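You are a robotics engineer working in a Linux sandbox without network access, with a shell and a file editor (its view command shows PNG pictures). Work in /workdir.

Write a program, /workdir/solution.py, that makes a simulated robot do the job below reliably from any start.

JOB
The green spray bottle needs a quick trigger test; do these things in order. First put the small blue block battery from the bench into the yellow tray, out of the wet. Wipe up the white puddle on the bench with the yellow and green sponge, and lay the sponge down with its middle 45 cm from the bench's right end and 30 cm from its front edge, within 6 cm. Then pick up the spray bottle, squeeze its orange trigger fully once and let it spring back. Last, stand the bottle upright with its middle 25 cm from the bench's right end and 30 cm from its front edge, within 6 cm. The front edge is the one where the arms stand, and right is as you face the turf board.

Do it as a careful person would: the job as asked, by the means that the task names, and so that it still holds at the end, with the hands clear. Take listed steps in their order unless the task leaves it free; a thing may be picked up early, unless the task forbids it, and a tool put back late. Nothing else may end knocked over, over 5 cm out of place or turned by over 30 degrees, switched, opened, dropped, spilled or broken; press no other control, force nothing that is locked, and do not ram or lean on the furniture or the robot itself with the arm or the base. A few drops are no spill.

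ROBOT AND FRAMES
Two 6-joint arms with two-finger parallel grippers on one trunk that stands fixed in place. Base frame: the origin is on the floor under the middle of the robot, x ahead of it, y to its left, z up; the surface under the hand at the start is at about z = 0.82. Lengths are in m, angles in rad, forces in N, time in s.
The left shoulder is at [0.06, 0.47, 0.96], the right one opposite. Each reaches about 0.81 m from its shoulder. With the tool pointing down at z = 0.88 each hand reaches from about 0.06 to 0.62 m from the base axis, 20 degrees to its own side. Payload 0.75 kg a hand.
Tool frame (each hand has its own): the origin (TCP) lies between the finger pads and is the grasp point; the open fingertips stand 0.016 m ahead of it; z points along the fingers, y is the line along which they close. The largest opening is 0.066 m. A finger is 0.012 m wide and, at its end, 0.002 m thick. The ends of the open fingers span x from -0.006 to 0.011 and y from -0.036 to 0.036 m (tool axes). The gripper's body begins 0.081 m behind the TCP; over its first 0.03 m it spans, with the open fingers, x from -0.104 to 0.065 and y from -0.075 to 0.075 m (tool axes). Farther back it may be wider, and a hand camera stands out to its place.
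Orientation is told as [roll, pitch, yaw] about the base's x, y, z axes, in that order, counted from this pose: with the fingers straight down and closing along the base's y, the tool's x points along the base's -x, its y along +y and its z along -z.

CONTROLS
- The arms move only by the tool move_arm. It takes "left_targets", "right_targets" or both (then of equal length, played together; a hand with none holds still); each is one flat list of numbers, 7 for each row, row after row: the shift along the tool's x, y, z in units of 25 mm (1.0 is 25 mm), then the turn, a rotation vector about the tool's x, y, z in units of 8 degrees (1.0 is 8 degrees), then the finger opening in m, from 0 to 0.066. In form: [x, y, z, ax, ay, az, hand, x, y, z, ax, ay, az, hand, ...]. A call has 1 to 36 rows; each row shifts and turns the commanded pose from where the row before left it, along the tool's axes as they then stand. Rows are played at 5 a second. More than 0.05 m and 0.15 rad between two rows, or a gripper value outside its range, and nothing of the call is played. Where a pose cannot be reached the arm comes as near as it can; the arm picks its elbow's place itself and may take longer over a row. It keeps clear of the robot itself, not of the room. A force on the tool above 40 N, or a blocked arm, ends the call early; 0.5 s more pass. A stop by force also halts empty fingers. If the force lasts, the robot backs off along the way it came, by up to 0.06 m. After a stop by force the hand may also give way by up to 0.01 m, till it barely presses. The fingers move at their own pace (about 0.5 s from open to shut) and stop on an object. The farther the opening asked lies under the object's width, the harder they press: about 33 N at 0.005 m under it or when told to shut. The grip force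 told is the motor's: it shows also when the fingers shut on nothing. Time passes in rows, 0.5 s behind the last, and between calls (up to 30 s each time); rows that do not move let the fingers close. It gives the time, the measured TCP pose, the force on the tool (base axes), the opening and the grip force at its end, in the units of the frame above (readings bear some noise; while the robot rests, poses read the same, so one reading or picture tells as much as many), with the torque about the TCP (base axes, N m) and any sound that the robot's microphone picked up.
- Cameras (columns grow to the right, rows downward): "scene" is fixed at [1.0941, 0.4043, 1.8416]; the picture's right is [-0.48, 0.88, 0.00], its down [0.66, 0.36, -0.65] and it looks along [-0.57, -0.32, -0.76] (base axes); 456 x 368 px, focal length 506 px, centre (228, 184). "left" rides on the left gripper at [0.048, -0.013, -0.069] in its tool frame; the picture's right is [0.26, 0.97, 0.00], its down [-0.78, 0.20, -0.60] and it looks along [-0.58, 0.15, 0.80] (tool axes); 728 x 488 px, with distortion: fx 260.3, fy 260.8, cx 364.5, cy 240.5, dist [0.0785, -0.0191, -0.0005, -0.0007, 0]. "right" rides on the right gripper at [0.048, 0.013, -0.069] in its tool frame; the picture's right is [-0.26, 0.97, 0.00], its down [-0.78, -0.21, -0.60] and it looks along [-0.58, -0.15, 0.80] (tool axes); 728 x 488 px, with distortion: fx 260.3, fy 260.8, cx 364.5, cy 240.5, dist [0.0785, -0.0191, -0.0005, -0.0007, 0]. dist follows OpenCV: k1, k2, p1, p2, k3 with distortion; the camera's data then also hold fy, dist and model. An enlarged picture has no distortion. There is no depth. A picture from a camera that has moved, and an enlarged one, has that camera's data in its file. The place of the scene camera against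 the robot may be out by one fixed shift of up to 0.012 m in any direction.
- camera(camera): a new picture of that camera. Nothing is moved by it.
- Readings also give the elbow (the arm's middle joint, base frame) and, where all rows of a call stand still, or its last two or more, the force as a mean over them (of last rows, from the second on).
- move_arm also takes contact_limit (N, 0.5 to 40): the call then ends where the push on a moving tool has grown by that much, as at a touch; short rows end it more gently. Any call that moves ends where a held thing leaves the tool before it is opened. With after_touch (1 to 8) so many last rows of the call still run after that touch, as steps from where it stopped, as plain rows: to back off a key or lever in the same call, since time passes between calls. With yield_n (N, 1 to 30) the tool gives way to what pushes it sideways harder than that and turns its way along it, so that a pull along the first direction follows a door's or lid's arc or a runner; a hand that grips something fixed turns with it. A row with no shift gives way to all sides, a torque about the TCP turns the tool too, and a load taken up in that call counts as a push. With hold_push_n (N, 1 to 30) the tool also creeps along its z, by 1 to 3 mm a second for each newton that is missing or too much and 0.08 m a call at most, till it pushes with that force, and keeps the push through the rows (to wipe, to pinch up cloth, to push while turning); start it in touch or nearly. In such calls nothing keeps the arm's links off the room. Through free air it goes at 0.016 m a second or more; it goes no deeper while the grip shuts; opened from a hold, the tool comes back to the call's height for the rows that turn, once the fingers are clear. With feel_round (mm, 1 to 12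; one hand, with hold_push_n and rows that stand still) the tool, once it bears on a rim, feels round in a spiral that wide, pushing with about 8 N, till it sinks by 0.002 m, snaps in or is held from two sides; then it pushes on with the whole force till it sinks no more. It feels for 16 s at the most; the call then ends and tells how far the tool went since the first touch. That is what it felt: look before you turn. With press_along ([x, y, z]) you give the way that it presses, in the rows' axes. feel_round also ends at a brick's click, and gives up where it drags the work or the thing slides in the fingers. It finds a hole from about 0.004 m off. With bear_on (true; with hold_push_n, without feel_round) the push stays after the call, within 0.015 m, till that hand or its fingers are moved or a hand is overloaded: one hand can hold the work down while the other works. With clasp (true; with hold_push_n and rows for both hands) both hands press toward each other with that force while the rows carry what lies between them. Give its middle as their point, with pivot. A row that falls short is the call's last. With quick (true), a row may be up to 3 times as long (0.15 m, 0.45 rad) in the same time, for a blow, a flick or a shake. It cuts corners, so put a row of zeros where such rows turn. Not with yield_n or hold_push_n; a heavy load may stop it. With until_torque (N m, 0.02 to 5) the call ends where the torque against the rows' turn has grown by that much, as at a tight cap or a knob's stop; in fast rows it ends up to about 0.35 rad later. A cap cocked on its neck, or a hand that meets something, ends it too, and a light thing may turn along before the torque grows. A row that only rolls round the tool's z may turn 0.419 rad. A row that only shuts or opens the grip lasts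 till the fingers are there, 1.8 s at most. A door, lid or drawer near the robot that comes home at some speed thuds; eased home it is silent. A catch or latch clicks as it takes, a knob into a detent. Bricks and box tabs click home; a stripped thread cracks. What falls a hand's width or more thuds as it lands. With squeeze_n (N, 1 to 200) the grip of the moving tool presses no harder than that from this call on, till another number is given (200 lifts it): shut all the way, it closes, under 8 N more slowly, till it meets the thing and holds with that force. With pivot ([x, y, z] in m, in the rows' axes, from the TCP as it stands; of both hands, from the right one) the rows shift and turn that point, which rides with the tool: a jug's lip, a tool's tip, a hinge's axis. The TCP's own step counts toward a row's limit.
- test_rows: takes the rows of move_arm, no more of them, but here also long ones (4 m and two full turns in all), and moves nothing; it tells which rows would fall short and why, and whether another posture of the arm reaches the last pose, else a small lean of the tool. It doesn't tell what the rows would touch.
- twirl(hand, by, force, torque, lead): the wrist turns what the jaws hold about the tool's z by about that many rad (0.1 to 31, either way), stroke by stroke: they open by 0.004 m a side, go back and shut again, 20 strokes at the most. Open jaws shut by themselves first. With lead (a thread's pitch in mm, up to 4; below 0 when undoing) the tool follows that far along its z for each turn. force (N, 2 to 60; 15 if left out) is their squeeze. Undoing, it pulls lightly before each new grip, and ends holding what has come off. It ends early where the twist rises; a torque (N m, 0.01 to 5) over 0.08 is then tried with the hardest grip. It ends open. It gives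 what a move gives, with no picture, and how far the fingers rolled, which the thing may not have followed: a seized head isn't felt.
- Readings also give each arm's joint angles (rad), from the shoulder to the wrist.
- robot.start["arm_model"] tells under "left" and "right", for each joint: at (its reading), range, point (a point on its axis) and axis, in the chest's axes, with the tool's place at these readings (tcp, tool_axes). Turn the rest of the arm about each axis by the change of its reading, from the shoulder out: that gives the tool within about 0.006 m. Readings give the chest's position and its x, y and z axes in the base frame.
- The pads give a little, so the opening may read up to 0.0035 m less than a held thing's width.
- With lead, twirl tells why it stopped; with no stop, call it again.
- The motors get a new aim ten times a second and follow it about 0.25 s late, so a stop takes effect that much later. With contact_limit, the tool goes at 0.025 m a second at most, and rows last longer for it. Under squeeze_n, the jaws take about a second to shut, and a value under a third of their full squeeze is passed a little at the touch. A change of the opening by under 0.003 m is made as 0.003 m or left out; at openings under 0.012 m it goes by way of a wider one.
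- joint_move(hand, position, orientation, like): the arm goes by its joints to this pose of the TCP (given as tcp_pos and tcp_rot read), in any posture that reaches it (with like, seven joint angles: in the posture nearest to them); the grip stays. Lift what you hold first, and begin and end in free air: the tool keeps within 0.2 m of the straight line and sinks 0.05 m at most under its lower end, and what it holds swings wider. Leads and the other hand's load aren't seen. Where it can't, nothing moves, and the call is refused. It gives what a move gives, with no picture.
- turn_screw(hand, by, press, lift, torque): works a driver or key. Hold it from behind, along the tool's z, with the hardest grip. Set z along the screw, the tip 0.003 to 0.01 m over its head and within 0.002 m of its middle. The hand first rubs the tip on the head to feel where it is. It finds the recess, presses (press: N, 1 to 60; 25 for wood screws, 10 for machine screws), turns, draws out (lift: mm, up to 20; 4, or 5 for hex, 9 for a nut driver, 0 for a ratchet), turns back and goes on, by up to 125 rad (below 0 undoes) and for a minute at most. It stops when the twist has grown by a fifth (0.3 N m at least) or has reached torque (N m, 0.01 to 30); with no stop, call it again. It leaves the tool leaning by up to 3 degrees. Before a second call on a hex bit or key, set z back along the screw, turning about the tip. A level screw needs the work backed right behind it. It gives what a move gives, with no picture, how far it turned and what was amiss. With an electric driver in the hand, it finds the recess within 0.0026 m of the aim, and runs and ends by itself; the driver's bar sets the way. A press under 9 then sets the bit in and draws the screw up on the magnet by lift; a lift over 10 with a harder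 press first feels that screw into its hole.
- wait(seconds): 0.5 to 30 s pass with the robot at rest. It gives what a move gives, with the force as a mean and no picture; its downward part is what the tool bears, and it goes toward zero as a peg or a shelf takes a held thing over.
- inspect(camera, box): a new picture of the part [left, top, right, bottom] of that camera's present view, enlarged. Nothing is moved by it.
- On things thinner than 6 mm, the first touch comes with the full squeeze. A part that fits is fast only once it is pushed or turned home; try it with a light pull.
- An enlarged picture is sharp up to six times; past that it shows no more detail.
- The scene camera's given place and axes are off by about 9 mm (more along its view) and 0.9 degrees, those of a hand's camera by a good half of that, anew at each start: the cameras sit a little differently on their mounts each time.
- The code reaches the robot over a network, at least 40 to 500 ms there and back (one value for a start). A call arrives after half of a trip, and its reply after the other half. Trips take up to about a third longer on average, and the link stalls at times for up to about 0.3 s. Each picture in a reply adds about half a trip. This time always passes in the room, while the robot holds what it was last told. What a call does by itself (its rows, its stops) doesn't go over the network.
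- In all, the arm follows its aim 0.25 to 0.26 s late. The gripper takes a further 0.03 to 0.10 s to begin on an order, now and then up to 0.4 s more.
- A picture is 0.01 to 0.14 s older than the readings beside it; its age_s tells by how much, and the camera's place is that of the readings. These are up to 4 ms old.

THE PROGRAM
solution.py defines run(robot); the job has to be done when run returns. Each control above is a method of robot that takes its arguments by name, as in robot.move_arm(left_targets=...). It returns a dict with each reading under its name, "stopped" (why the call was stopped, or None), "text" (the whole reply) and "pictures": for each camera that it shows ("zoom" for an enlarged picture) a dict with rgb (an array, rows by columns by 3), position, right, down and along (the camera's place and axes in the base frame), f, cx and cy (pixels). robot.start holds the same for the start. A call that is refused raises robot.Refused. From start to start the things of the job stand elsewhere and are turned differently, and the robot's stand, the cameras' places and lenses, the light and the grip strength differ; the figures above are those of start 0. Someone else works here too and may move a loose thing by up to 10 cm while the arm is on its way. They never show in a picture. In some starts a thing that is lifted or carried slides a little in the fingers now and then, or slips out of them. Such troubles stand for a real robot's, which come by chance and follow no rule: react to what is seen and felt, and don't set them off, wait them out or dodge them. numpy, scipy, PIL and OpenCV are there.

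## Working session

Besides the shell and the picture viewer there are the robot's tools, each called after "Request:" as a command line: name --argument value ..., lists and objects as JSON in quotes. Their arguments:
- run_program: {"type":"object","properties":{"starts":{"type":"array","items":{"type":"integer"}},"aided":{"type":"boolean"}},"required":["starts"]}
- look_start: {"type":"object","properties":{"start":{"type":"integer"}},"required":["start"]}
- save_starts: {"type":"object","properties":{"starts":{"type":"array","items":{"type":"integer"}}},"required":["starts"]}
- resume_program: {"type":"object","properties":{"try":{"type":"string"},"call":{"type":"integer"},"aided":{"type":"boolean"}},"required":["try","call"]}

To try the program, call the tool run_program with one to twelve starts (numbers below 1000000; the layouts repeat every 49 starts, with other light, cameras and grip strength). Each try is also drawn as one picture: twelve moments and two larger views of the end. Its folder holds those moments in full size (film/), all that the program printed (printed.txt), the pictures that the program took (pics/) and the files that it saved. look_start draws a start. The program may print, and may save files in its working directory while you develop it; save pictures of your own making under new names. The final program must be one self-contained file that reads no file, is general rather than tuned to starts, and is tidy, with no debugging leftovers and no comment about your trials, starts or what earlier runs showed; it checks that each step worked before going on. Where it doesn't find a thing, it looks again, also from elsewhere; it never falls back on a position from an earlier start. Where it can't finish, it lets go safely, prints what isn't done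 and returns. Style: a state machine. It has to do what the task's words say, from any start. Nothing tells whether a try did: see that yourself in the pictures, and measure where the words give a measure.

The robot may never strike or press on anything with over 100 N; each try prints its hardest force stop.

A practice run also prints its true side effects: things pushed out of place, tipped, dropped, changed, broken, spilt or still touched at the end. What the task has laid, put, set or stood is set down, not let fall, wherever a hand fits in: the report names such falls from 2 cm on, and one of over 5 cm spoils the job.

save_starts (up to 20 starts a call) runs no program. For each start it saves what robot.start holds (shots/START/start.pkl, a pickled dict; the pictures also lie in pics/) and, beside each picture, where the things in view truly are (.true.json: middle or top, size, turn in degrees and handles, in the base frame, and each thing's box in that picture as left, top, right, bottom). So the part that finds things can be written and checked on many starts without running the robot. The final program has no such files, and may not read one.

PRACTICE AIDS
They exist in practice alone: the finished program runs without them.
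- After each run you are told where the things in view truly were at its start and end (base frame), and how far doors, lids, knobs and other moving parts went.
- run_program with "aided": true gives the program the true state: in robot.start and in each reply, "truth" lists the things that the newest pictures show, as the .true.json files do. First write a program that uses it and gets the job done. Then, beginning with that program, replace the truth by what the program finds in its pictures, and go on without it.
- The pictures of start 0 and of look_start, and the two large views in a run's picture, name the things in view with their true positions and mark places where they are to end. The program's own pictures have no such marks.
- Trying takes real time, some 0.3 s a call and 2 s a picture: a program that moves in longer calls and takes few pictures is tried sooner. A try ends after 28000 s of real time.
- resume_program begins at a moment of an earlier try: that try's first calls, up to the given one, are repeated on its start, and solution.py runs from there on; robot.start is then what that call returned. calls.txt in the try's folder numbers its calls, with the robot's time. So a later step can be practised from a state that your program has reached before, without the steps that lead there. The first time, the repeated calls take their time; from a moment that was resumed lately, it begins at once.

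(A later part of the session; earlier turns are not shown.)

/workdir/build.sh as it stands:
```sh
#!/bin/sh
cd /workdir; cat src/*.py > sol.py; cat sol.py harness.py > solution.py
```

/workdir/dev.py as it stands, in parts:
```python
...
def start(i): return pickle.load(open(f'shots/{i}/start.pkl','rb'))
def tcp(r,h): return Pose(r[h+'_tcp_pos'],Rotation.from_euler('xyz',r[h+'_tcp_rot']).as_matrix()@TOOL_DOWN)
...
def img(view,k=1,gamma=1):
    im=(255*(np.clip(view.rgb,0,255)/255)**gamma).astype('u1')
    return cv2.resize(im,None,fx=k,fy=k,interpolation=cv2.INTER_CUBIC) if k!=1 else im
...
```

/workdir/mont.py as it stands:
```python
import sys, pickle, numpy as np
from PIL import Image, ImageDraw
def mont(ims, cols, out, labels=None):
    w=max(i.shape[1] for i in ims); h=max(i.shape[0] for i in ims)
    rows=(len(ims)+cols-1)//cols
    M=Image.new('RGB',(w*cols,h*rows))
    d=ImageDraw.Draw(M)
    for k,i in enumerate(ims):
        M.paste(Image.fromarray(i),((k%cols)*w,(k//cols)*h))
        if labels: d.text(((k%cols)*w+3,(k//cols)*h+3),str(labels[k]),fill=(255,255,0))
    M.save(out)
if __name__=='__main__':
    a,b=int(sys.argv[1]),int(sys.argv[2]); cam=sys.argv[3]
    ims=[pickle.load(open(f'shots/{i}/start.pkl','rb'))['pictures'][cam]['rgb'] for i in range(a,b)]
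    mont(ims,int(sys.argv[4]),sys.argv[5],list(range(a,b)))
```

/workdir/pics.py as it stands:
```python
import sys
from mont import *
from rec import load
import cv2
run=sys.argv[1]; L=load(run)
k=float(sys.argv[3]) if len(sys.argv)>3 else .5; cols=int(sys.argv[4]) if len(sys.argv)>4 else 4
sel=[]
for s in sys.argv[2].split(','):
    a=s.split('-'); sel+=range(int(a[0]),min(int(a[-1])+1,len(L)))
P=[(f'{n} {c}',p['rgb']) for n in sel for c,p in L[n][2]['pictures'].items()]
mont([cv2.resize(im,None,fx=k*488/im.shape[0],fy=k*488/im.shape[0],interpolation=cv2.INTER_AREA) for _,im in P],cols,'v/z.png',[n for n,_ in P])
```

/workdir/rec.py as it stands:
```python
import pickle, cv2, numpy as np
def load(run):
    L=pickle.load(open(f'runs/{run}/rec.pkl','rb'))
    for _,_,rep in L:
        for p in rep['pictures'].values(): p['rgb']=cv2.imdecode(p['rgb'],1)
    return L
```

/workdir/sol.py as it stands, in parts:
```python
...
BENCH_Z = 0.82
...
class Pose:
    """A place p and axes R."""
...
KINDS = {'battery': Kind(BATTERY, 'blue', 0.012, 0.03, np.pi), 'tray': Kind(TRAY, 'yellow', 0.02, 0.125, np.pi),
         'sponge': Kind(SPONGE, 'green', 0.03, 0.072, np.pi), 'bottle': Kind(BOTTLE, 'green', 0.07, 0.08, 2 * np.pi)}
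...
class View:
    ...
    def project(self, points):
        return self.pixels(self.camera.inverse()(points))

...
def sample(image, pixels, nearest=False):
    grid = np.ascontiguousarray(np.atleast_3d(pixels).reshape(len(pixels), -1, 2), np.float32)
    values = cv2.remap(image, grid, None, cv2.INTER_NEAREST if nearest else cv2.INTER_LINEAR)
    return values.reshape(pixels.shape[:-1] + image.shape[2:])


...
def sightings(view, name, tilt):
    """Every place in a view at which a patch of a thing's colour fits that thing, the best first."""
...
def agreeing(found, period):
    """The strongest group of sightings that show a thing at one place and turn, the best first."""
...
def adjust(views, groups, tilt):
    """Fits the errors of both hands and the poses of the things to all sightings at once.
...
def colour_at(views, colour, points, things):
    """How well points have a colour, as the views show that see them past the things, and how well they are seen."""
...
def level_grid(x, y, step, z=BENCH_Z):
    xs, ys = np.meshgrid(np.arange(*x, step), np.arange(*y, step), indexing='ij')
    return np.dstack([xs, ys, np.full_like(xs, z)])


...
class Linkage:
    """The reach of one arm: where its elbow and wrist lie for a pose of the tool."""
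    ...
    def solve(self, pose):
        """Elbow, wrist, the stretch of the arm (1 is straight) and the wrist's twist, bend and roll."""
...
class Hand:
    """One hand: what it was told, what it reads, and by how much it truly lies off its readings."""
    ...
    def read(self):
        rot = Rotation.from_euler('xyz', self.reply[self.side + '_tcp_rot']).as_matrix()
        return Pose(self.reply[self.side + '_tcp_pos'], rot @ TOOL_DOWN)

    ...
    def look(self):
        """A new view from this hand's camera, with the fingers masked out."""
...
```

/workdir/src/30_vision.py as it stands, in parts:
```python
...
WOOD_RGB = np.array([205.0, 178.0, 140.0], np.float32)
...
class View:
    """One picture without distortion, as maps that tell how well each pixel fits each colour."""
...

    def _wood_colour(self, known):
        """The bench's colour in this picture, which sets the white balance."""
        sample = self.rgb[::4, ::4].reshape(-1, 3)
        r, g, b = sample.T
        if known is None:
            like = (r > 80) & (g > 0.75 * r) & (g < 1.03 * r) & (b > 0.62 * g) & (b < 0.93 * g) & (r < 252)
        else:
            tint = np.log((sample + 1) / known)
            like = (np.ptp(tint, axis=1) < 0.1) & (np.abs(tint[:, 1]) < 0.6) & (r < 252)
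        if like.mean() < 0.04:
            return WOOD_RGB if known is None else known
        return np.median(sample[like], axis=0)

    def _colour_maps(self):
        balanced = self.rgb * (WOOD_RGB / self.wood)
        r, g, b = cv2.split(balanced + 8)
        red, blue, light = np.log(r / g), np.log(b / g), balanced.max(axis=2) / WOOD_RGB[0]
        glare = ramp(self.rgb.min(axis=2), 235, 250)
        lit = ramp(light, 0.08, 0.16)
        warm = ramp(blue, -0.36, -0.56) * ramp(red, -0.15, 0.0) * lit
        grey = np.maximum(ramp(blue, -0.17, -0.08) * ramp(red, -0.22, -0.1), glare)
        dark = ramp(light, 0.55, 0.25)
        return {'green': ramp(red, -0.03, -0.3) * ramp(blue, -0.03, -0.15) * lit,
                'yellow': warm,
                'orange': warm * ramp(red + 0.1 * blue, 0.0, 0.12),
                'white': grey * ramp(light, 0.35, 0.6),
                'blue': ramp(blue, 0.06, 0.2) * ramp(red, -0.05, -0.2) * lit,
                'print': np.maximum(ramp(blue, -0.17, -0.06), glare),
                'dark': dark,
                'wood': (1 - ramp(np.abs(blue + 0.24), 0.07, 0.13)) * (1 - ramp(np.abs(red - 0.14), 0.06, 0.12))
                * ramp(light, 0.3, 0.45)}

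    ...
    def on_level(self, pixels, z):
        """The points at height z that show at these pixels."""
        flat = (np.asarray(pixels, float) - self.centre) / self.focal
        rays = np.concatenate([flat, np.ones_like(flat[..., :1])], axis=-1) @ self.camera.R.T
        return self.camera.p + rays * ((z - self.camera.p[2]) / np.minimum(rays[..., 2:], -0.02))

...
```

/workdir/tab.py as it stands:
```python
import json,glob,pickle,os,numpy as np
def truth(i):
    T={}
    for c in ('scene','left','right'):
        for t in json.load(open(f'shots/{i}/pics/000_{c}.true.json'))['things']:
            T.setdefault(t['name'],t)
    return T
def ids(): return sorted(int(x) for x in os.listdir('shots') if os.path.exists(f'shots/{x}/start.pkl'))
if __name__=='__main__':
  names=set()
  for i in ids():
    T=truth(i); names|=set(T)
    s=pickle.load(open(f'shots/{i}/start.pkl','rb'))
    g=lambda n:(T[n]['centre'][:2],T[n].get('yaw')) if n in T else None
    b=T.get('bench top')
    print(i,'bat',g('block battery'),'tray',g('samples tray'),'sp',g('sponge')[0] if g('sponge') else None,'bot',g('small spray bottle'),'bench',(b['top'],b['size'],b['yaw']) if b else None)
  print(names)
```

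Request:
run_program --starts '[6]'

```text
start 6: the program ran to its end; ended at 101 s after 55 calls; force stops 0; side effects: sponge was laid on the spill, not wiped over it; picture: runs/017_start6/film.png
truly, at the start (base frame, m): block battery middle [0.585, -0.003, 0.828], turned -122.0 degrees; samples tray middle [0.579, 0.31, 0.84], turned -151.0 degrees; sponge middle [0.364, 0.223, 0.836]; bench top top [0.615, 0.37, 0.82], turned -90.0 degrees; small spray bottle trigger middle [0.342, -0.124, 1.0], turned to -0.0 degrees (shut 0.0, open 20.0); small spray bottle middle [0.373, -0.123, 0.932], turned 2.0 degrees; barbed end stop middle [0.559, 0.265, 0.831], turned -161.0 degrees; barbed tee middle [0.543, 0.316, 0.831], turned -151.0 degrees; pipe offcut middle [0.405, 0.45, 0.828], turned -90.0 degrees; barbed joiner middle [0.621, 0.297, 0.831], turned -143.0 degrees; filter head middle [0.725, -0.13, 0.917], turned -90.0 degrees; barbed elbow middle [0.601, 0.348, 0.831], turned -151.0 degrees; sprinkler cap with the brown nozzle middle [0.73, -0.035, 0.946], turned -90.0 degrees; sprinkler riser with the brown nozzle middle [0.73, -0.035, 0.9], slid to -0.0 (shut 0.0, open 0.08); catch cup middle [0.72, 0.14, 0.868], turned -90.0 degrees; filter bowl middle [0.725, -0.13, 0.861], turned -90.0 degrees
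truly, at the end (base frame, m): block battery middle [0.585, -0.003, 0.828], turned -122.0 degrees; samples tray middle [0.579, 0.31, 0.84], turned -151.0 degrees; sponge middle [0.364, 0.223, 0.836]; bench top top [0.615, 0.37, 0.82], turned -90.0 degrees; small spray bottle trigger middle [0.342, -0.124, 1.0], turned to -0.0 degrees (shut 0.0, open 20.0); small spray bottle middle [0.373, -0.123, 0.932], turned 2.0 degrees; catch cup middle [0.72, 0.14, 0.868], turned -90.0 degrees; sprinkler cap with the green nozzle middle [0.735, 0.035, 0.911], turned -90.0 degrees; sprinkler riser with the green nozzle middle [0.735, 0.035, 0.882], slid to -0.0 (shut 0.0, open 0.045); short pop-up sprinkler middle [0.735, 0.035, 0.862], turned -90.0 degrees; sprinkler riser with the brown nozzle middle [0.73, -0.035, 0.9], slid to -0.0 (shut 0.0, open 0.08); sprinkler cap with the brown nozzle middle [0.73, -0.035, 0.946], turned -90.0 degrees; tall pop-up sprinkler middle [0.73, -0.035, 0.88], turned -90.0 degrees; barbed end stop middle [0.559, 0.265, 0.831], turned -161.0 degrees; catch cup middle [0.73, 0.24, 0.868], turned -90.0 degrees; barbed joiner middle [0.621, 0.297, 0.831], turned -143.0 degrees
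truly, parts that move: small spray bottle trigger turns from 0 (shut) to 20 (open) degrees: -0 at the start, -0 to -0 on the way, -0 at the end; sprinkler riser with the brown nozzle slides from 0 (shut) to 80 (open) mm: -0 at the start, -0 to -0 on the way, -0 at the end; sprinkler riser with the green nozzle slides from 0 (shut) to 45 (open) mm: -0 at the start, -0 to -0 on the way, -0 at the end
go q 0.571 1.302 Fr -16.8 tau -3.08  7.3
joint out q 0.906 0.672 Fr -36.1 tau -3.61  9.0
joint in q 0.634 1.293 Fr 25.7 tau 4.70  10.8
joint out q 0.902 0.679 Fr -37.6 tau -3.79  12.5
joint in q 0.634 1.292 Fr 25.6 tau 4.66  14.3
fast out q 0.892 0.695 Fr -34.5 tau -3.56  15.7
fast in q 0.639 1.285 Fr 24.4 tau 4.42  17.2
go q 0.632 1.295 Fr 24.8 tau 4.53  18.2
slow out q 0.901 0.686 Fr -36.9 tau -3.76  22.9
slow out q 0.904 0.677 Fr -36.9 tau -3.71  23.9
slow out q 0.904 0.677 Fr -33.7 tau -3.39  24.9
slow out q 0.904 0.675 Fr -30.7 tau -3.08  26.0
slow in q 0.628 1.302 Fr 25.4 tau 4.66  30.6
slow in q 0.627 1.304 Fr 23.9 tau 4.40  31.6
slow in q 0.627 1.306 Fr 22.4 tau 4.12  32.7
slow in q 0.627 1.306 Fr 21.3 tau 3.92  33.7
slow in q 0.625 1.306 Fr 19.8 tau 3.65  34.7
slow in q 0.625 1.307 Fr 19.1 tau 3.51  35.8
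go q 0.682 1.121 Fr -25.2 tau -4.06  37.0
go q 0.782 1.115 Fr -13.5 tau -2.16  39.1
up/out q 0.782 1.058 Fr -21.1 tau -3.23  40.5
up/out q 0.782 0.998 Fr -15.0 tau -2.18  41.9
down q 0.833 0.998 Fr 7.3 tau 1.05  44.0
up/out q 0.833 0.956 Fr -24.8 tau -3.46  45.4
up/out q 0.831 0.894 Fr -18.0 tau -2.36  46.8
down q 0.887 0.895 Fr 6.1 tau 0.80  48.9
up/out q 0.885 0.859 Fr -23.0 tau -2.90  50.3
up/out q 0.885 0.791 Fr -18.5 tau -2.16  51.8
down q 0.937 0.789 Fr 3.5 tau 0.41  53.8
up/out q 0.935 0.737 Fr -29.8 tau -3.26  55.3
up/out q 0.934 0.681 Fr -21.6 tau -2.19  56.7
down q 0.988 0.689 Fr 9.6 tau 0.98  58.8
up q 0.984 0.691 Fr -4.0 tau -0.41  60.4
down/in q 0.984 0.749 Fr 25.8 tau 2.86  62.0
up q 0.949 0.75 Fr 27.7 tau 3.07  63.7
down/in q 0.948 0.82 Fr 25.0 tau 3.02  65.4
up q 0.916 0.822 Fr 3.4 tau 0.41  67.0
down/in q 0.918 0.885 Fr 22.6 tau 2.93  68.6
up q 0.881 0.89 Fr 11.9 tau 1.55  70.3
down/in q 0.881 0.958 Fr 23.8 tau 3.32  72.0
up q 0.843 0.96 Fr 19.1 tau 2.67  73.6
down/in q 0.845 1.018 Fr 18.5 tau 2.73  75.2
up q 0.812 1.021 Fr 26.8 tau 3.97  76.9
down/in q 0.812 1.079 Fr 14.8 tau 2.31  78.5
go q 0.731 1.096 Fr 24.2 tau 3.82  79.7
out q 0.904 0.674 Fr -37.3 tau -3.74  83.0
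in q 0.733 1.094 Fr 29.5 tau 4.65  86.2
go q 0.73 1.1 Fr 29.3 tau 4.64  87.2
out q 0.901 0.681 Fr -36.5 tau -3.70  90.5
in q 0.731 1.096 Fr 30.4 tau 4.80  93.7
go q 0.731 1.098 Fr 28.2 tau 4.46  94.7
out q 0.902 0.675 Fr -36.6 tau -3.67  98.0
in q 0.73 1.101 Fr 29.8 tau 4.72  101.2
```

```bash
cd /workdir; cat > t23.py <<'E'
from t19 import *
A=[]
for d in sorted(glob.glob('runs/01[1-6]*')):
    if not os.path.exists(d+'/rec.pkl'): continue
    L=pickle.load(open(d+'/rec.pkl','rb')); s=L[0][2]
    if 'arm_model' not in s: continue
    chest=Pose(s['chest position'],np.array(s['chest axes']).T); lk={h:Linkage(s['arm_model'][h],chest) for h in('left','right')}
    for name,kw,rep in L:
        if name!='move_arm': continue
        h='left' if 'left_targets' in kw else 'right'
        A.append((lk[h].solve(tcp(rep,h))[2],rep[h+'_joint angles'][3],np.linalg.norm(rep[h+'_ft_force']),bool(rep['stopped']),h=='left',int(d.split('start')[1])))
A=np.array(A)
for lo in np.arange(.8,1,.01):
    m=(A[:,0]>=lo)&(A[:,0]<lo+.01)
    if m.any(): print(f'{lo:.2f} n {m.sum():3d} q3 {A[m,1].mean():.2f} Fmax {A[m,2].max():.1f} stops {A[m,3].sum():.0f}', sorted(set(A[m,5].astype(int).tolist())))
print(start(6)['arm_model']['left'])
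E
python3 t23.py
```

```text
0.80 n  13 q3 1.47 Fmax 22.6 stops 0 [1, 2, 4, 5]
0.81 n  25 q3 1.43 Fmax 22.7 stops 0 [0, 1, 2, 3]
0.82 n  14 q3 1.40 Fmax 24.4 stops 0 [0, 1, 4]
0.83 n  15 q3 1.36 Fmax 19.9 stops 0 [0, 1, 2, 3, 4]
0.84 n  19 q3 1.32 Fmax 25.0 stops 0 [0, 1, 2, 4, 6]
0.85 n  26 q3 1.29 Fmax 22.1 stops 0 [0, 1, 4, 5, 6]
0.86 n  17 q3 1.25 Fmax 23.6 stops 0 [0, 1, 2, 3, 4, 5]
0.87 n  23 q3 1.21 Fmax 27.8 stops 0 [0, 1, 4, 5, 6]
0.88 n  51 q3 1.16 Fmax 30.5 stops 0 [0, 1, 2, 4, 5, 6, 11]
0.89 n  62 q3 1.12 Fmax 30.2 stops 0 [0, 1, 2, 4, 5, 11]
0.90 n  30 q3 1.08 Fmax 26.1 stops 0 [1, 2, 3, 5, 6, 11]
0.91 n  17 q3 1.02 Fmax 32.6 stops 0 [1, 2, 3, 4, 5, 11]
0.92 n  17 q3 0.97 Fmax 32.2 stops 0 [0, 1, 2, 3, 4, 5]
0.93 n  17 q3 0.92 Fmax 32.3 stops 0 [0, 4, 6]
0.94 n  14 q3 0.86 Fmax 34.0 stops 0 [0, 2, 3, 4, 6]
0.95 n  31 q3 0.80 Fmax 39.1 stops 0 [0, 1, 2, 3, 5, 6]
0.96 n  32 q3 0.73 Fmax 37.1 stops 3 [0, 2, 3, 5, 6]
0.97 n  45 q3 0.64 Fmax 38.6 stops 3 [0, 1, 3, 6]
0.98 n   8 q3 0.58 Fmax 36.8 stops 2 [2, 6]
0.99 n   7 q3 0.31 Fmax 28.6 stops 0 [0, 3, 6]
{'at': [0.89797, 0.2529, 0.0, 1.28561, 0.00279, 1.61635, 0.8957], 'range': [[-3.05433, 3.05433], [-1.81514, 1.22173], [0.0, 0.0], [0.03491, 3.10669], [-3.05433, 3.05433], [-1.8326, 2.19911], [-3.05433, 3.05433]], 'point': [[0.06, 0.47, -0.0481], [0.06, 0.47, 0.0], [0.06, 0.47, 0.0], [0.1427, 0.3662, 0.2756], [0.2673, 0.2099, 0.2821], [0.3295, 0.1317, 0.2853], [0.3285, 0.1326, 0.1806]], 'axis': [[0.0, 0.0, -1.0], [0.7821, 0.6232, 0.0], [0.0, 0.0, 0.0], [0.7821, 0.6232, 0.0], [-0.6228, 0.7817, -0.0324], [0.7821, 0.6231, -0.0028], [0.0103, -0.0085, 0.9999]], 'slides': [False, False, False, False, False, False, False], 'tcp': [0.3276, 0.1334, 0.0856], 'tool_axes': [[-1.0, 0.0015, 0.0096], [0.0016, 1.0, 0.0084], [-0.0095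, 0.0085, -0.9999]]}
```

```bash
cd /workdir; cat > body_x.py <<'E'
def run(robot):
    l=Hand(robot,'left'); r=Hand(robot,'right')
    def mv(side,d,**k):
        rep=robot.move_arm(**{side+'_targets':[0,0,-d/.025,0,0,0,.066]+[0,0,0,0,0,0,.066]*2},**k)
        print(side,d,rep['left_tcp_pos'],rep['right_tcp_pos'],rep['stopped'],[x for x in rep['text'].split('\n') if 'reach' in x])
    mv('right',.02); mv('right',.02); mv('right',-.02); mv('right',-.02); mv('right',.02)
    mv('left',.03,contact_limit=.5)
    mv('right',.02); mv('right',-.02)
    for d in (.04,.04,.04,.04,.04,.04,-.04,-.04,-.04): mv('left',d)
    mv('right',-.02)
    print(robot.test_rows(left_targets=[0,0,1,0,0,0,.066])['text'])
E
cat sol.py body_x.py > solution.py; grep -E "^survey|SETBACK" runs/016_start5/log.txt | head -4 | cut -c1-330; python3 pics.py 016_start5 0-13 .42 4
```

```text
survey {'battery': [0.563, -0.012, 173.411], 'tray': [0.515, 0.262, 57.283], 'sponge': [0.323, 0.2, 57.974]} [2, 3, 2, 0] None None False [[-0.001, -2.7, -2.5, 1.4, True], [0.0036, -1.1, 1.1, -0.1, True]]
survey {'battery': [0.564, -0.014, 173.436], 'tray': [0.518, 0.261, 57.016], 'sponge': [0.324, 0.2, 57.722]} [2, 3, 2, 0] None None False [[-0.0011, -2.7, -2.5, 1.3, True], [0.0034, -1.1, 0.6, -0.4, True]]
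survey {'battery': [0.562, -0.015, -5.937], 'tray': [0.518, 0.262, 56.922], 'sponge': [0.323, 0.2, 57.753], 'bottle': [0.258, -0.249, 15.399]} [4, 7, 3, 1] None None False [[-0.0006, -2.9, -2.8, 1.7, True], [0.0042, -1.2, 0.4, -0.3, True]]
SETBACK survey not everything has been found
```

Request:
run_program --starts '[4]'

```text
start 4: the program ran to its end; ended at 23 s after 19 calls; force stops 0; side effects: sponge was laid on the spill, not wiped over it; picture: runs/018_start4/film.png
truly, at the start (base frame, m): block battery middle [0.509, 0.033, 0.828], turned 29.0 degrees; samples tray middle [0.566, 0.203, 0.84], turned -117.0 degrees; sponge middle [0.325, 0.137, 0.836]; bench top top [0.615, 0.32, 0.82], turned -90.0 degrees; small spray bottle trigger middle [0.322, -0.219, 1.0], turned to -0.0 degrees (shut 0.0, open 20.0); small spray bottle middle [0.291, -0.223, 0.932], turned -173.0 degrees; barbed tee middle [0.533, 0.189, 0.831], turned -117.0 degrees; barbed end stop middle [0.574, 0.155, 0.831], turned -127.0 degrees; barbed elbow middle [0.563, 0.247, 0.831], turned -117.0 degrees; pipe offcut middle [0.406, 0.4, 0.828], turned -90.0 degrees; barbed joiner middle [0.608, 0.215, 0.831], turned -109.0 degrees; catch cup middle [0.721, 0.09, 0.868], turned -90.0 degrees
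truly, at the end (base frame, m): block battery middle [0.509, 0.033, 0.828], turned 29.0 degrees; samples tray middle [0.566, 0.203, 0.84], turned -117.0 degrees; sponge middle [0.325, 0.137, 0.836]; bench top top [0.615, 0.32, 0.82], turned -90.0 degrees; small spray bottle trigger middle [0.322, -0.219, 1.0], turned to -0.0 degrees (shut 0.0, open 20.0); small spray bottle middle [0.291, -0.223, 0.932], turned -173.0 degrees; barbed tee middle [0.533, 0.189, 0.831], turned -117.0 degrees; barbed end stop middle [0.574, 0.155, 0.831], turned -127.0 degrees; barbed elbow middle [0.563, 0.247, 0.831], turned -117.0 degrees; pipe offcut middle [0.406, 0.4, 0.828], turned -90.0 degrees; barbed joiner middle [0.608, 0.215, 0.831], turned -109.0 degrees; catch cup middle [0.721, 0.09, 0.868], turned -90.0 degrees; catch cup middle [0.731, 0.19, 0.868], turned -90.0 degrees
truly, parts that move: small spray bottle trigger turns from 0 (shut) to 20 (open) degrees: -0 at the start, -0 to -0 on the way, -0 at the end
right 0.02 [0.3316, 0.1252, 1.0463] [0.2617, -0.1259, 1.1084] None []
right 0.02 [0.3317, 0.1251, 1.0465] [0.2612, -0.1263, 1.128] None []
right -0.02 [0.3317, 0.125, 1.0467] [0.2629, -0.1236, 1.1064] None []
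right -0.02 [0.3317, 0.1249, 1.0468] [0.264, -0.1224, 1.0807] None []
right 0.02 [0.332, 0.1249, 1.0466] [0.2625, -0.1234, 1.1013] None []
left 0.03 [0.3313, 0.1255, 1.0479] [0.2621, -0.1231, 1.1015] stopped in row 1 (left hand): the force on the tool changed by as much as was asked; the commanded pose now lies on the row's line, as far along as the tool got []
right 0.02 [0.3314, 0.1242, 1.0479] [0.2615, -0.124, 1.1259] None []
right -0.02 [0.3315, 0.1242, 1.0478] [0.263, -0.1211, 1.1007] None []
left 0.04 [0.3326, 0.1274, 1.0894] [0.2629, -0.1212, 1.1005] None []
left 0.04 [0.3322, 0.1273, 1.1306] [0.2629, -0.1213, 1.1003] None []
left 0.04 [0.3318, 0.127, 1.1749] [0.2628, -0.1214, 1.1002] None []
left 0.04 [0.332, 0.127, 1.1741] [0.2628, -0.1214, 1.1002] None ['left hand out of reach, approached as far as the arm can: row 1 (row 1: joint 5 at its end (1 is at the shoulder); short by 0.04 m and 0.0 rad)']
left 0.04 [0.3314, 0.1273, 1.1733] [0.263, -0.1215, 1.1002] None ['left hand out of reach, approached as far as the arm can: row 1 (row 1: joint 5 at its end (1 is at the shoulder); short by 0.039 m and 0.0 rad)']
left 0.04 [0.3311, 0.1271, 1.1732] [0.263, -0.1215, 1.1002] None ['left hand out of reach, approached as far as the arm can: row 1 (row 1: joint 5 at its end (1 is at the shoulder); short by 0.038 m and 0.0 rad)']
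left -0.04 [0.3328, 0.1227, 1.1177] [0.2629, -0.1215, 1.1001] None []
left -0.04 [0.3335, 0.1224, 1.0821] [0.2629, -0.1216, 1.1001] None []
left -0.04 [0.3323, 0.1263, 1.0413] [0.2629, -0.1216, 1.1001] None []
right -0.02 [0.3322, 0.1265, 1.0413] [0.2632, -0.1206, 1.0762] None []
every row is in reach
```

View /workdir/v/z.png

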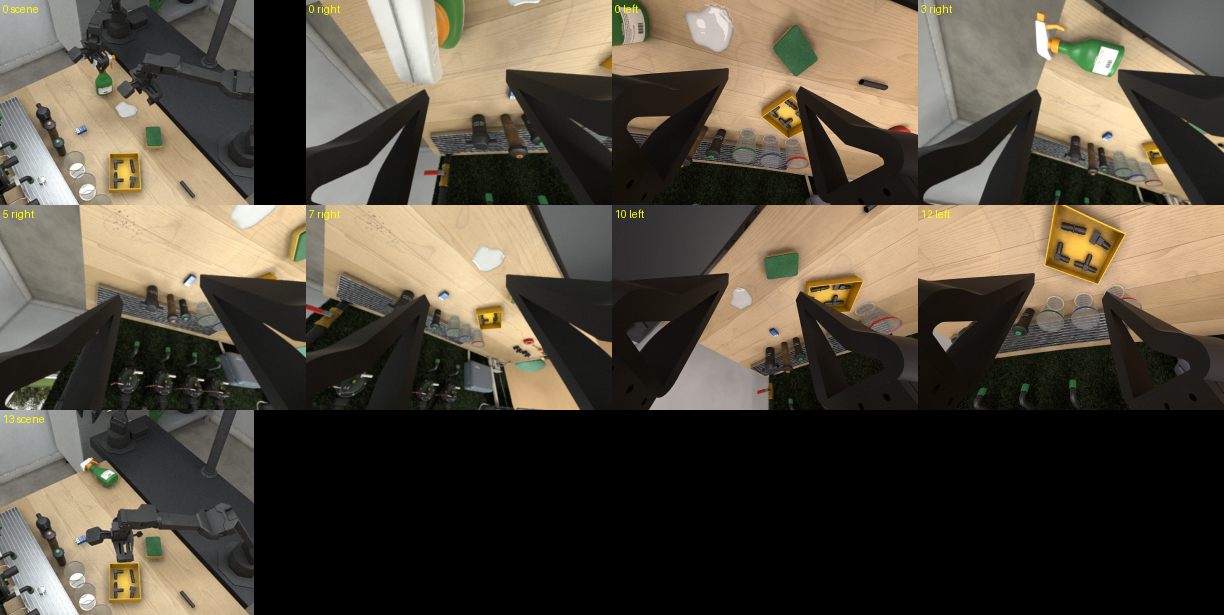

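```bash
cd /workdir; cat > replay.py <<'E'
from dev import *
from rec import load
class Replay:
    """hands back the recorded replies"""
    Refused=RuntimeError
    def __init__(s,L): s.L=L; s.start=L[0][2]; s.n=0
    def camera(s,camera): return s.L[s.n][2]
def views_of(run,upto):
    L=load(run); R=Replay(L); H={h:Hand(R,h) for h in('left','right')}; V={H['right']:[],H['left']:[]}
    for n,(name,kw,rep) in enumerate(L[:upto+1]):
        R.n=n
        if name in('move_arm','joint_move'):
            for h in H.values(): h.reply=rep
        elif name=='camera' and kw['camera']!='scene':
            h=H[kw['camera']]; V[h].append(h.look()); V[h][-1].n=n
    return H,V
def surveyed(run,upto):
    H,V=views_of(run,upto); allv=sum(V.values(),[])
    groups={k:agreeing(sum((sightings(v,k,.06) for v in allv),[]),KINDS[k].period) for k in KINDS}
    err,things=adjust(V,{k:g for k,g in groups.items() if g},.06)
    return H,allv,things,groups
E
cat > t24.py <<'E'
from replay import *
H,views,things,g=surveyed('016_start5',12)
grid=level_grid((0.08,0.45),(-0.6,0.5),0.004); ims=[]
for v in views:
    rgb=sample(v.rgb,np.clip(v.project(grid),-1e4,1e4)); w,wt=colour_at([v],'wood',grid,things)
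    ims+= [rgb.astype('u1')[::-1,::-1],np.dstack([w*255,w*255,255*(wt>.1)]).astype('u1')[::-1,::-1]]
    print(v.n,v.wood)
w,wt=colour_at(views,'wood',grid,things); ims.append(np.dstack([w*255,w*255,255*(wt>.1)]).astype('u1')[::-1,::-1])
mont([cv2.resize(i,None,fx=1.5,fy=1.5) for i in ims],2,'v/z.png')
seen=wt[:,75:250]>.1; print((((2*w[:,75:250]-1)*seen).sum(1)/(seen.sum(1)+5))[15:45].round(2))
E
python3 t24.py
```

```text
3 [146.3114 139.3502 123.4426]
5 [134.5212 130.2527 118.657 ]
7 [128.3893 124.9247 113.7752]
10 [195.2487 161.0693 125.7926]
12 [216.9779 180.4103 141.7304]
[-0.63 -0.62 -0.62 -0.64 -0.63 -0.64 -0.65 -0.66 -0.46 -0.55 -0.62 -0.05 -0.12 -0.21  0.05  0.02 -0.01 -0.01 -0.04 -0.01  0.02 -0.05 -0.08 -0.15 -0.16 -0.17 -0.14 -0.11
 -0.12 -0.09]
```

View /workdir/v/z.png

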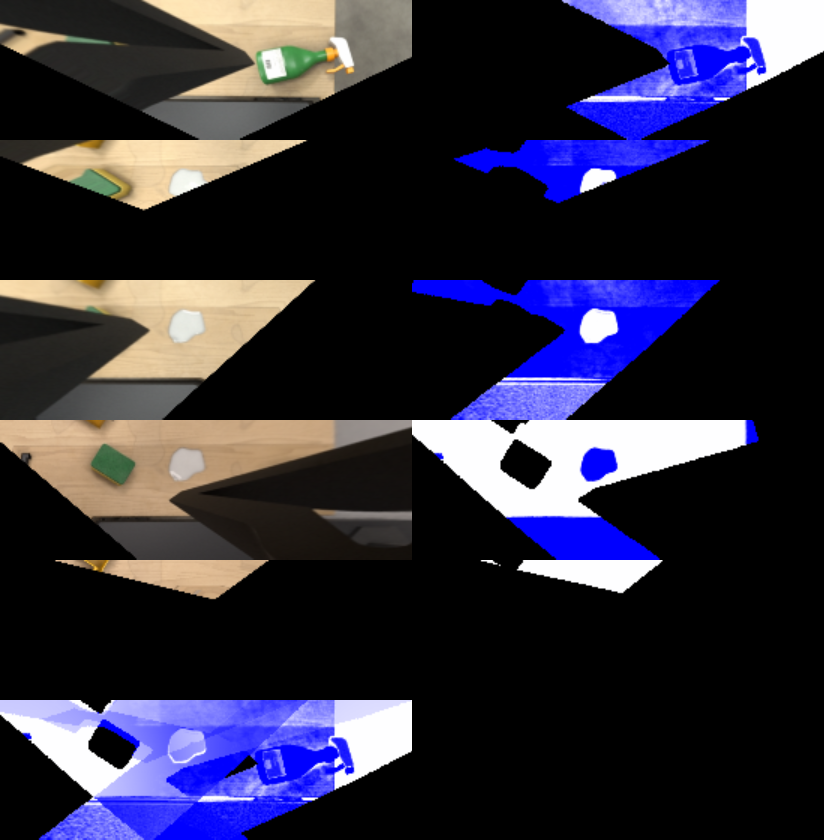

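```bash
cd /workdir; python3 - <<'E'
import re
p='src/30_vision.py'; s=open(p).read()
old=s[s.index('    def _wood_colour'):s.index('    def _colour_maps')]
new='''    def _wood_colour(self, known):
        """The bench's colour in this picture, which sets the white balance."""
        colours = self.rgb[::4, ::4] + 1
        if known is None:
            pixels = np.dstack(np.meshgrid(np.arange(0, self.width, 4), np.arange(0, self.height, 4)))
            x, y = self.on_level(pixels, BENCH_Z)[..., :2].transpose(2, 0, 1)
            tint = np.log(colours / WOOD_RGB)
            like = (x > 0.3) & (x < 0.6) & (y > -0.28) & (y < 0.6) & (np.ptp(tint, axis=2) < 0.3)
        else:
            tint = np.log(colours / known)
            like = np.ptp(tint, axis=2) < 0.1
        like &= np.abs(tint[..., 1]) < 0.6
        if like.mean() < 0.02:
            return WOOD_RGB if known is None else known
        return np.median(colours[like], axis=0)

'''
s=s.replace(old,new); open(p,'w').write(s)
E
./build.sh; cat > t25.py <<'E'
from dev import *
ims=[];names=[]
for i in ids():
    s=start(i); o=f'{i:2d}'
    for c in('left','right','scene'):
        v=View(s['pictures'][c]); w=v.wood; o+=f' | {w.round().astype(int)} {np.log(w[0]/w[1]):.2f} {np.log(w[2]/w[1]):.2f}'
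        if c=='right' and len(ims)<48: ims.append(cv2.resize(np.hstack([img(v),np.dstack([255*v.colour[k] for k in('white','wood','yellow')]).astype('u1')]),None,fx=.19,fy=.19,interpolation=cv2.INTER_AREA)); names.append(str(i))
    if i%3==2: print(o)
mont(ims,5,'v/z.png',names)
E
python3 t25.py
```

```text
 2 | [212 181 137] 0.16 -0.28 | [209 181 139] 0.14 -0.26 | [199 182 146] 0.09 -0.22
 5 | [194 161 125] 0.18 -0.25 | [202 180 143] 0.12 -0.23 | [199 176 142] 0.12 -0.22
 8 | [208 182 146] 0.13 -0.22 | [217 187 150] 0.15 -0.23 | [205 176 140] 0.15 -0.23
11 | [188 169 138] 0.11 -0.20 | [186 162 130] 0.13 -0.22 | [209 173 135] 0.19 -0.25
14 | [201 171 133] 0.16 -0.25 | [188 161 126] 0.16 -0.25 | [186 158 126] 0.16 -0.22
17 | [175 163 136] 0.08 -0.18 | [206 175 141] 0.17 -0.22 | [207 183 148] 0.12 -0.21
20 | [201 183 164] 0.09 -0.11 | [244 209 170] 0.15 -0.20 | [208 195 165] 0.06 -0.17
23 | [188 164 133] 0.14 -0.21 | [194 173 139] 0.12 -0.22 | [153 137 114] 0.11 -0.18
26 | [227 194 145] 0.16 -0.29 | [208 178 141] 0.16 -0.23 | [218 183 142] 0.17 -0.26
29 | [219 214 182] 0.02 -0.16 | [210 179 140] 0.16 -0.25 | [227 192 152] 0.17 -0.23
32 | [213 185 150] 0.14 -0.21 | [200 174 144] 0.14 -0.19 | [216 190 151] 0.13 -0.23
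35 | [204 179 142] 0.13 -0.23 | [208 183 147] 0.13 -0.22 | [220 196 156] 0.12 -0.23
38 | [230 211 174] 0.09 -0.19 | [211 191 158] 0.10 -0.19 | [229 213 180] 0.07 -0.17
41 | [189 169 133] 0.11 -0.24 | [196 176 145] 0.11 -0.19 | [197 168 134] 0.16 -0.22
44 | [192 172 138] 0.11 -0.22 | [188 167 127] 0.12 -0.28 | [184 163 132] 0.12 -0.21
47 | [209 187 150] 0.11 -0.22 | [213 198 162] 0.07 -0.20 | [202 182 152] 0.10 -0.18
50 | [163 149 119] 0.09 -0.22 | [194 171 134] 0.13 -0.25 | [198 172 134] 0.14 -0.25
```

View /workdir/v/z.png

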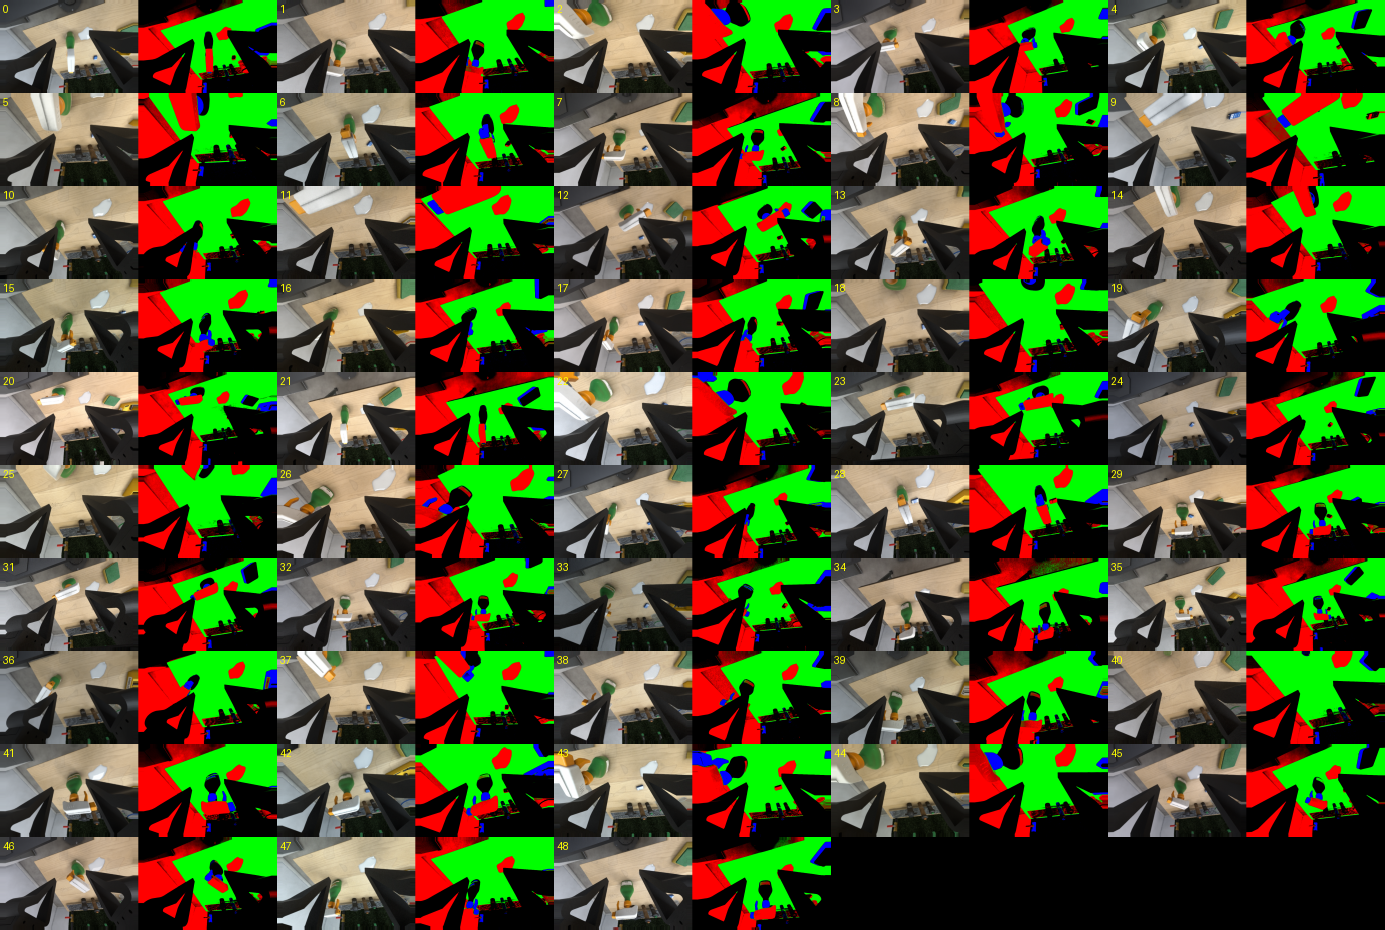

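```bash
cd /workdir; for d in runs/015* runs/016*; do echo == $d; grep -E "^(battery plan|in hand battery|tray plan)" $d/log.txt | head -5 | cut -c1-150; done; grep -h "left the" runs/016_start0/log.txt | head -2 | cut -c1-420; grep -A12 "^tray plan" runs/016_start1/log.txt | head -16 | cut -c1-200
```

```text
== runs/015_start4
battery plan left 11.5 az180 ln25
in hand battery 0.833 [ 0.6 -0.4 -1. ] [ 0.8  1.3 -1. ]
tray plan 13.5 [0.009 0.002 0.025] az-89 ln24
in hand battery 0.678 [ 0.117 -0.018 -0.588] [ 0.093 -0.736  0.022]
== runs/016_start0
battery plan left 57.7 az-8 ln40
in hand battery 0.919 [ 1.8  1.  -3.2] [-2.6  0.2 -4.7]
tray plan 24.9 [-0.013 -0.001  0.026] az-92 ln29
in hand battery 0.929 [ 0.1 -1.1 -0.2] [-4.  -0.4 -1.5]
== runs/016_start1
battery plan left 148.0 az-74 ln45
in hand battery 0.914 [ 0.1 -0.5 -1.2] [-0.   2.1  0.6]
tray plan 64.1 [-0.006 -0.002  0.026] az106 ln33
in hand battery 0.99 [-0.185  0.233  0.75 ] [0.843 0.396 0.522]
battery plan left 38.2 az-0 ln20
== runs/016_start2
battery plan left 30.8 az180 ln25
in hand battery 0.853 [ 0.2 -1.2 -1.1] [-0.   3.9 -0.5]
tray plan 12.9 [0.009 0.003 0.025] az-90 ln20
in hand battery 0.917 [0.332 0.097 0.594] [-0.3 -3.7  0.2]
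== runs/016_start3
battery plan left 63.3 az-90 ln30
in hand battery 1.0 [ 0.8  0.3 -1.9] [ 0.4 -1.1 -0.7]
tray plan 51.6 [-0.013 -0.     0.023] az-105 ln31
in hand battery 0.89 [-0.4  0.5  1.2] [1.2 0.8 1.4]
== runs/016_start5
== runs/016_start6
battery plan left 43.1 az180 ln35
battery plan left 43.0 az180 ln35
in hand battery 0.989 [ 0.1 -1.6 -1.2] [-0.56  -0.328 -0.606]
tray plan 15.0 [0.009 0.002 0.027] az-74 ln35
in hand battery 0.989 [ 0.039 -0.166 -0.038] [-0.584 -0.188 -0.146]
  #51 74.3 l 3  [0.4126, 0.249, 0.8464] F [-0.7, -0.4, 0.1] w 0.037 7.9 ['stopped in row 2 (left hand): the held thing left the tool; the commanded pose is now the measured one']
SETBACK pick_sponge the left arm stopped: stopped in row 2 (left hand): the held thing left the tool; the commanded pose is now the measured one
tray plan 64.1 [-0.006 -0.002  0.026] az106 ln33
  #23 35.7 l 17  [0.5274, 0.3163, 0.9219] F [-16.6, 2.1, -1.3] w 0.051 32.9 
  #24 camera {'camera': 'left'}
locate tray [0.521 0.316] moved [-1.6  1.9] 3.3 score 4.8 err [-0.7 -1.2  1.6] [-0.3 -1.5  0.6]
  #25 37.8 l 6  [0.5288, 0.3202, 0.8878] F [2.1, -0.7, 4.9] w 0.051 32.5 
  #26 camera {'camera': 'left'}
SETBACK stow_battery the tray is not in sight
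  #27 43.5 l 20  [0.4052, 0.3239, 0.8658] F [-1.7, -1.2, 4.5] w 0.051 32.6 
  #28 camera {'camera': 'left'}
in hand battery 0.99 [-0.185  0.233  0.75 ] [0.843 0.396 0.522]
  #29 45.3 l 5  [0.4033, 0.3252, 0.8485] F [0.0, -2.1, 4.3] w 0.051 32.4 
  #30 46.5 l 3  [0.4017, 0.3239, 0.8471] F [-1.8, -0.9, -8.1] w 0.051 33.1 
  #31 47.9 l 4  [0.4045, 0.3229, 0.8439] F [-7.6, 7.7, 6.9] w 0.051 32.7 
--
tray plan 10.3 [-0.011 -0.003  0.025] az-164 ln20
  #56 87.9 l 12  [0.534, 0.3304, 0.9229] F [-14.9, 4.6, 0.3] w 0.025 32.8 
```

```bash
cd /workdir; awk '/^sponge plan/{c++} c>=1 && c<=3' runs/016_start0/log.txt | grep -E "^(sponge|SETB|in hand|locate)|left the|#(4[5-9]|5[0-2]|7[6-9]|8[0-4]|11[0-9]) " | cut -c1-190 | head -50; python3 pics.py 016_start0 44-50,76-83,108-118 .42 4
```

```text
sponge plan 24.6 az180 ln30
locate sponge [0.421 0.249] moved [-6.2 -1.8] -2.1 score 6.7 err [0.3 0.4 6.4] [-3.9  0.4  1.5]
locate sponge [0.419 0.25 ] moved [-1.7  0.9] -0.766 score 10.2 err [0.3 0.4 6. ] [-2.8  0.7  1.5]
  #45 camera {'camera': 'left'}
locate sponge [0.418 0.25 ] moved [-1.1 -0.3] -0.08 score 9.2 err [0.3 0.4 6. ] [-2.6  0.9  1.5]
  #46 67.5 l 5  [0.4233, 0.2522, 0.864] F [3.4, 0.8, 6.2] w 0.066 0.0 
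  #47 68.9 l 4  [0.4175, 0.2519, 0.8639] F [14.9, -3.7, -4.1] w 0.066 0.1 
  #48 70.5 l 5  [0.416, 0.2514, 0.8529] F [3.9, 0.8, 6.9] w 0.066 0.1 
  #49 camera {'camera': 'left'}
sponge entry 0.703 [-1.3 -3.6  2. ] [ 1.3 -2.3 -0.3]
  #50 72.6 l 6  [0.4122, 0.251, 0.844] F [14.3, -3.9, -5.4] w 0.066 0.0 
  #51 74.3 l 3  [0.4126, 0.249, 0.8464] F [-0.7, -0.4, 0.1] w 0.037 7.9 ['stopped in row 2 (left hand): the held thing left the tool; the commanded pose is now the measured one']
SETBACK pick_sponge the left arm stopped: stopped in row 2 (left hand): the held thing left the tool; the commanded pose is now the measured one
  #52 75.5 l 3  [0.4124, 0.2498, 0.8461] F [-5.4, 1.2, -0.8] w 0.066 0.0 
sponge plan 22.4 az180 ln30
locate sponge [0.412 0.25 ] moved [-9.1 -0.3] -1.9 score 6.4 err [0.6 0.5 6.3] [-2.9  1.4  1.5]
locate sponge [0.411 0.249] moved [-0.4 -1.4] -0.561 score 10.2 err [0.6 0.5 6.2] [-2.7  0.9  1.5]
locate sponge [0.411 0.246] moved [ 0.1 -2.7] -0.075 score 9.0 err [0.6 0.5 6.1] [-3.6  0.8  1.5]
sponge entry 0.733 [ 1.2 -3.6  2.7] [ 1.4 -1.2 -0.9]
  #76 112.8 l 6  [0.4054, 0.2463, 0.8446] F [13.3, -4.0, -5.9] w 0.066 0.3 
  #77 114.4 l 3  [0.4056, 0.2456, 0.8454] F [-0.1, -1.1, 1.5] w 0.044 5.1 ['stopped in row 3 (left hand): the held thing left the tool; the commanded pose is now the measured one']
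SETBACK pick_sponge the left arm stopped: stopped in row 3 (left hand): the held thing left the tool; the commanded pose is now the measured one
  #78 115.9 l 3  [0.4053, 0.246, 0.8453] F [0.0, -0.4, 1.1] w 0.066 0.1 
  #79 117.7 l 6  [0.3976, 0.2614, 0.893] F [-1.3, -0.9, -10.8] w 0.066 0.1 
  #80 120.5 l 11  [0.2681, 0.3997, 1.1111] F [0.6, -1.5, -7.9] w 0.066 0.0 ['heard: thud']
  #81 122.2 r 5  [0.2431, -0.3313, 1.0927] F [-6.4, -6.1, -11.1] w 0.066 0.0 
  #82 camera {'camera': 'right'}
  #83 124.8 r 8  [0.4428, -0.2031, 1.0753] F [-14.7, -10.2, -8.4] w 0.066 0.1 
  #84 camera {'camera': 'right'}
sponge plan 21.8 az180 ln25
locate sponge [0.35  0.338] moved [-9.2  1.7] -2.2 score 6.7 err [0.8 1.  4.5] [-3.   1.4  1.3]
locate sponge [0.351 0.335] moved [ 0.1 -2.5] -0.451 score 10.6 err [0.8 1.  4.5] [-2.9  0.7  1.3]
locate sponge [0.35  0.335] moved [-0.298 -0.612] -0.281 score 10.5 err [0.8 1.  4.1] [-2.8  0.7  1.3]
sponge entry 0.826 [-0.8 -2.5  2. ] [ 2.4 -2.9 -1.3]
in hand sponge 0.638 [-1.5  0.6  3.7] [-0.821  0.127 -0.037]
in hand sponge 0.612 [-2.   0.4  4.1] [-0.842  0.355 -0.467]
  #110 164.6 l 3  [0.2973, 0.0011, 0.8602] F [8.2, -15.2, -4.8] w 0.044 4.8 
  #111 166.2 l 5  [0.2953, 0.0006, 0.848] F [3.2, -2.8, 6.0] w 0.044 4.8 
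  #112 167.4 l 3  [0.295, 0.0001, 0.8449] F [-1.2, 2.2, 6.1] w 0.044 5.4 
  #113 168.9 l 4  [0.295, -0.0001, 0.8427] F [-0.7, 2.6, 7.8] w 0.045 5.6 
  #114 170.3 l 4  [0.2958, -0.0013, 0.8404] F [-0.3, 1.7, 10.4] w 0.045 6.4 
  #115 174.5 l 18  [0.4165, -0.0016, 0.8419] F [-16.2, 14.7, 3.6] w 0.044 5.4 
  #116 176.1 l 5  [0.4015, 0.0129, 0.8465] F [16.2, -15.7, -4.4] w 0.044 5.3 
  #117 177.8 l 5  [0.3868, 0.0195, 0.8462] F [14.8, -16.0, -3.0] w 0.044 5.0 
  #118 179.4 l 5  [0.3654, 0.0193, 0.8461] F [13.8, -15.0, -3.0] w 0.044 5.0 
  #119 181.2 l 6  [0.3561, 0.0041, 0.8417] F [-7.8, 16.3, 4.5] w 0.045 5.6 
in hand sponge 0.423 [-2.  -3.7 -1.9] [-2.5  1.  -0.1]
in hand sponge 0.583 [-1.7  0.9  4.2] [-0.472  0.528  0.031]
locate sponge [0.546 0.048] moved [ 4.3 -0.3] 1.2 score 9.5 err [0.8 1.  3.4] [-3.3  1.8  1.3]
locate bottle [ 0.377 -0.113] moved [ 2.1 -1.2] -0.665 score 11.3 err [-0.6 -1.2 -2. ] [ 2.   1.5 -1. ]
```

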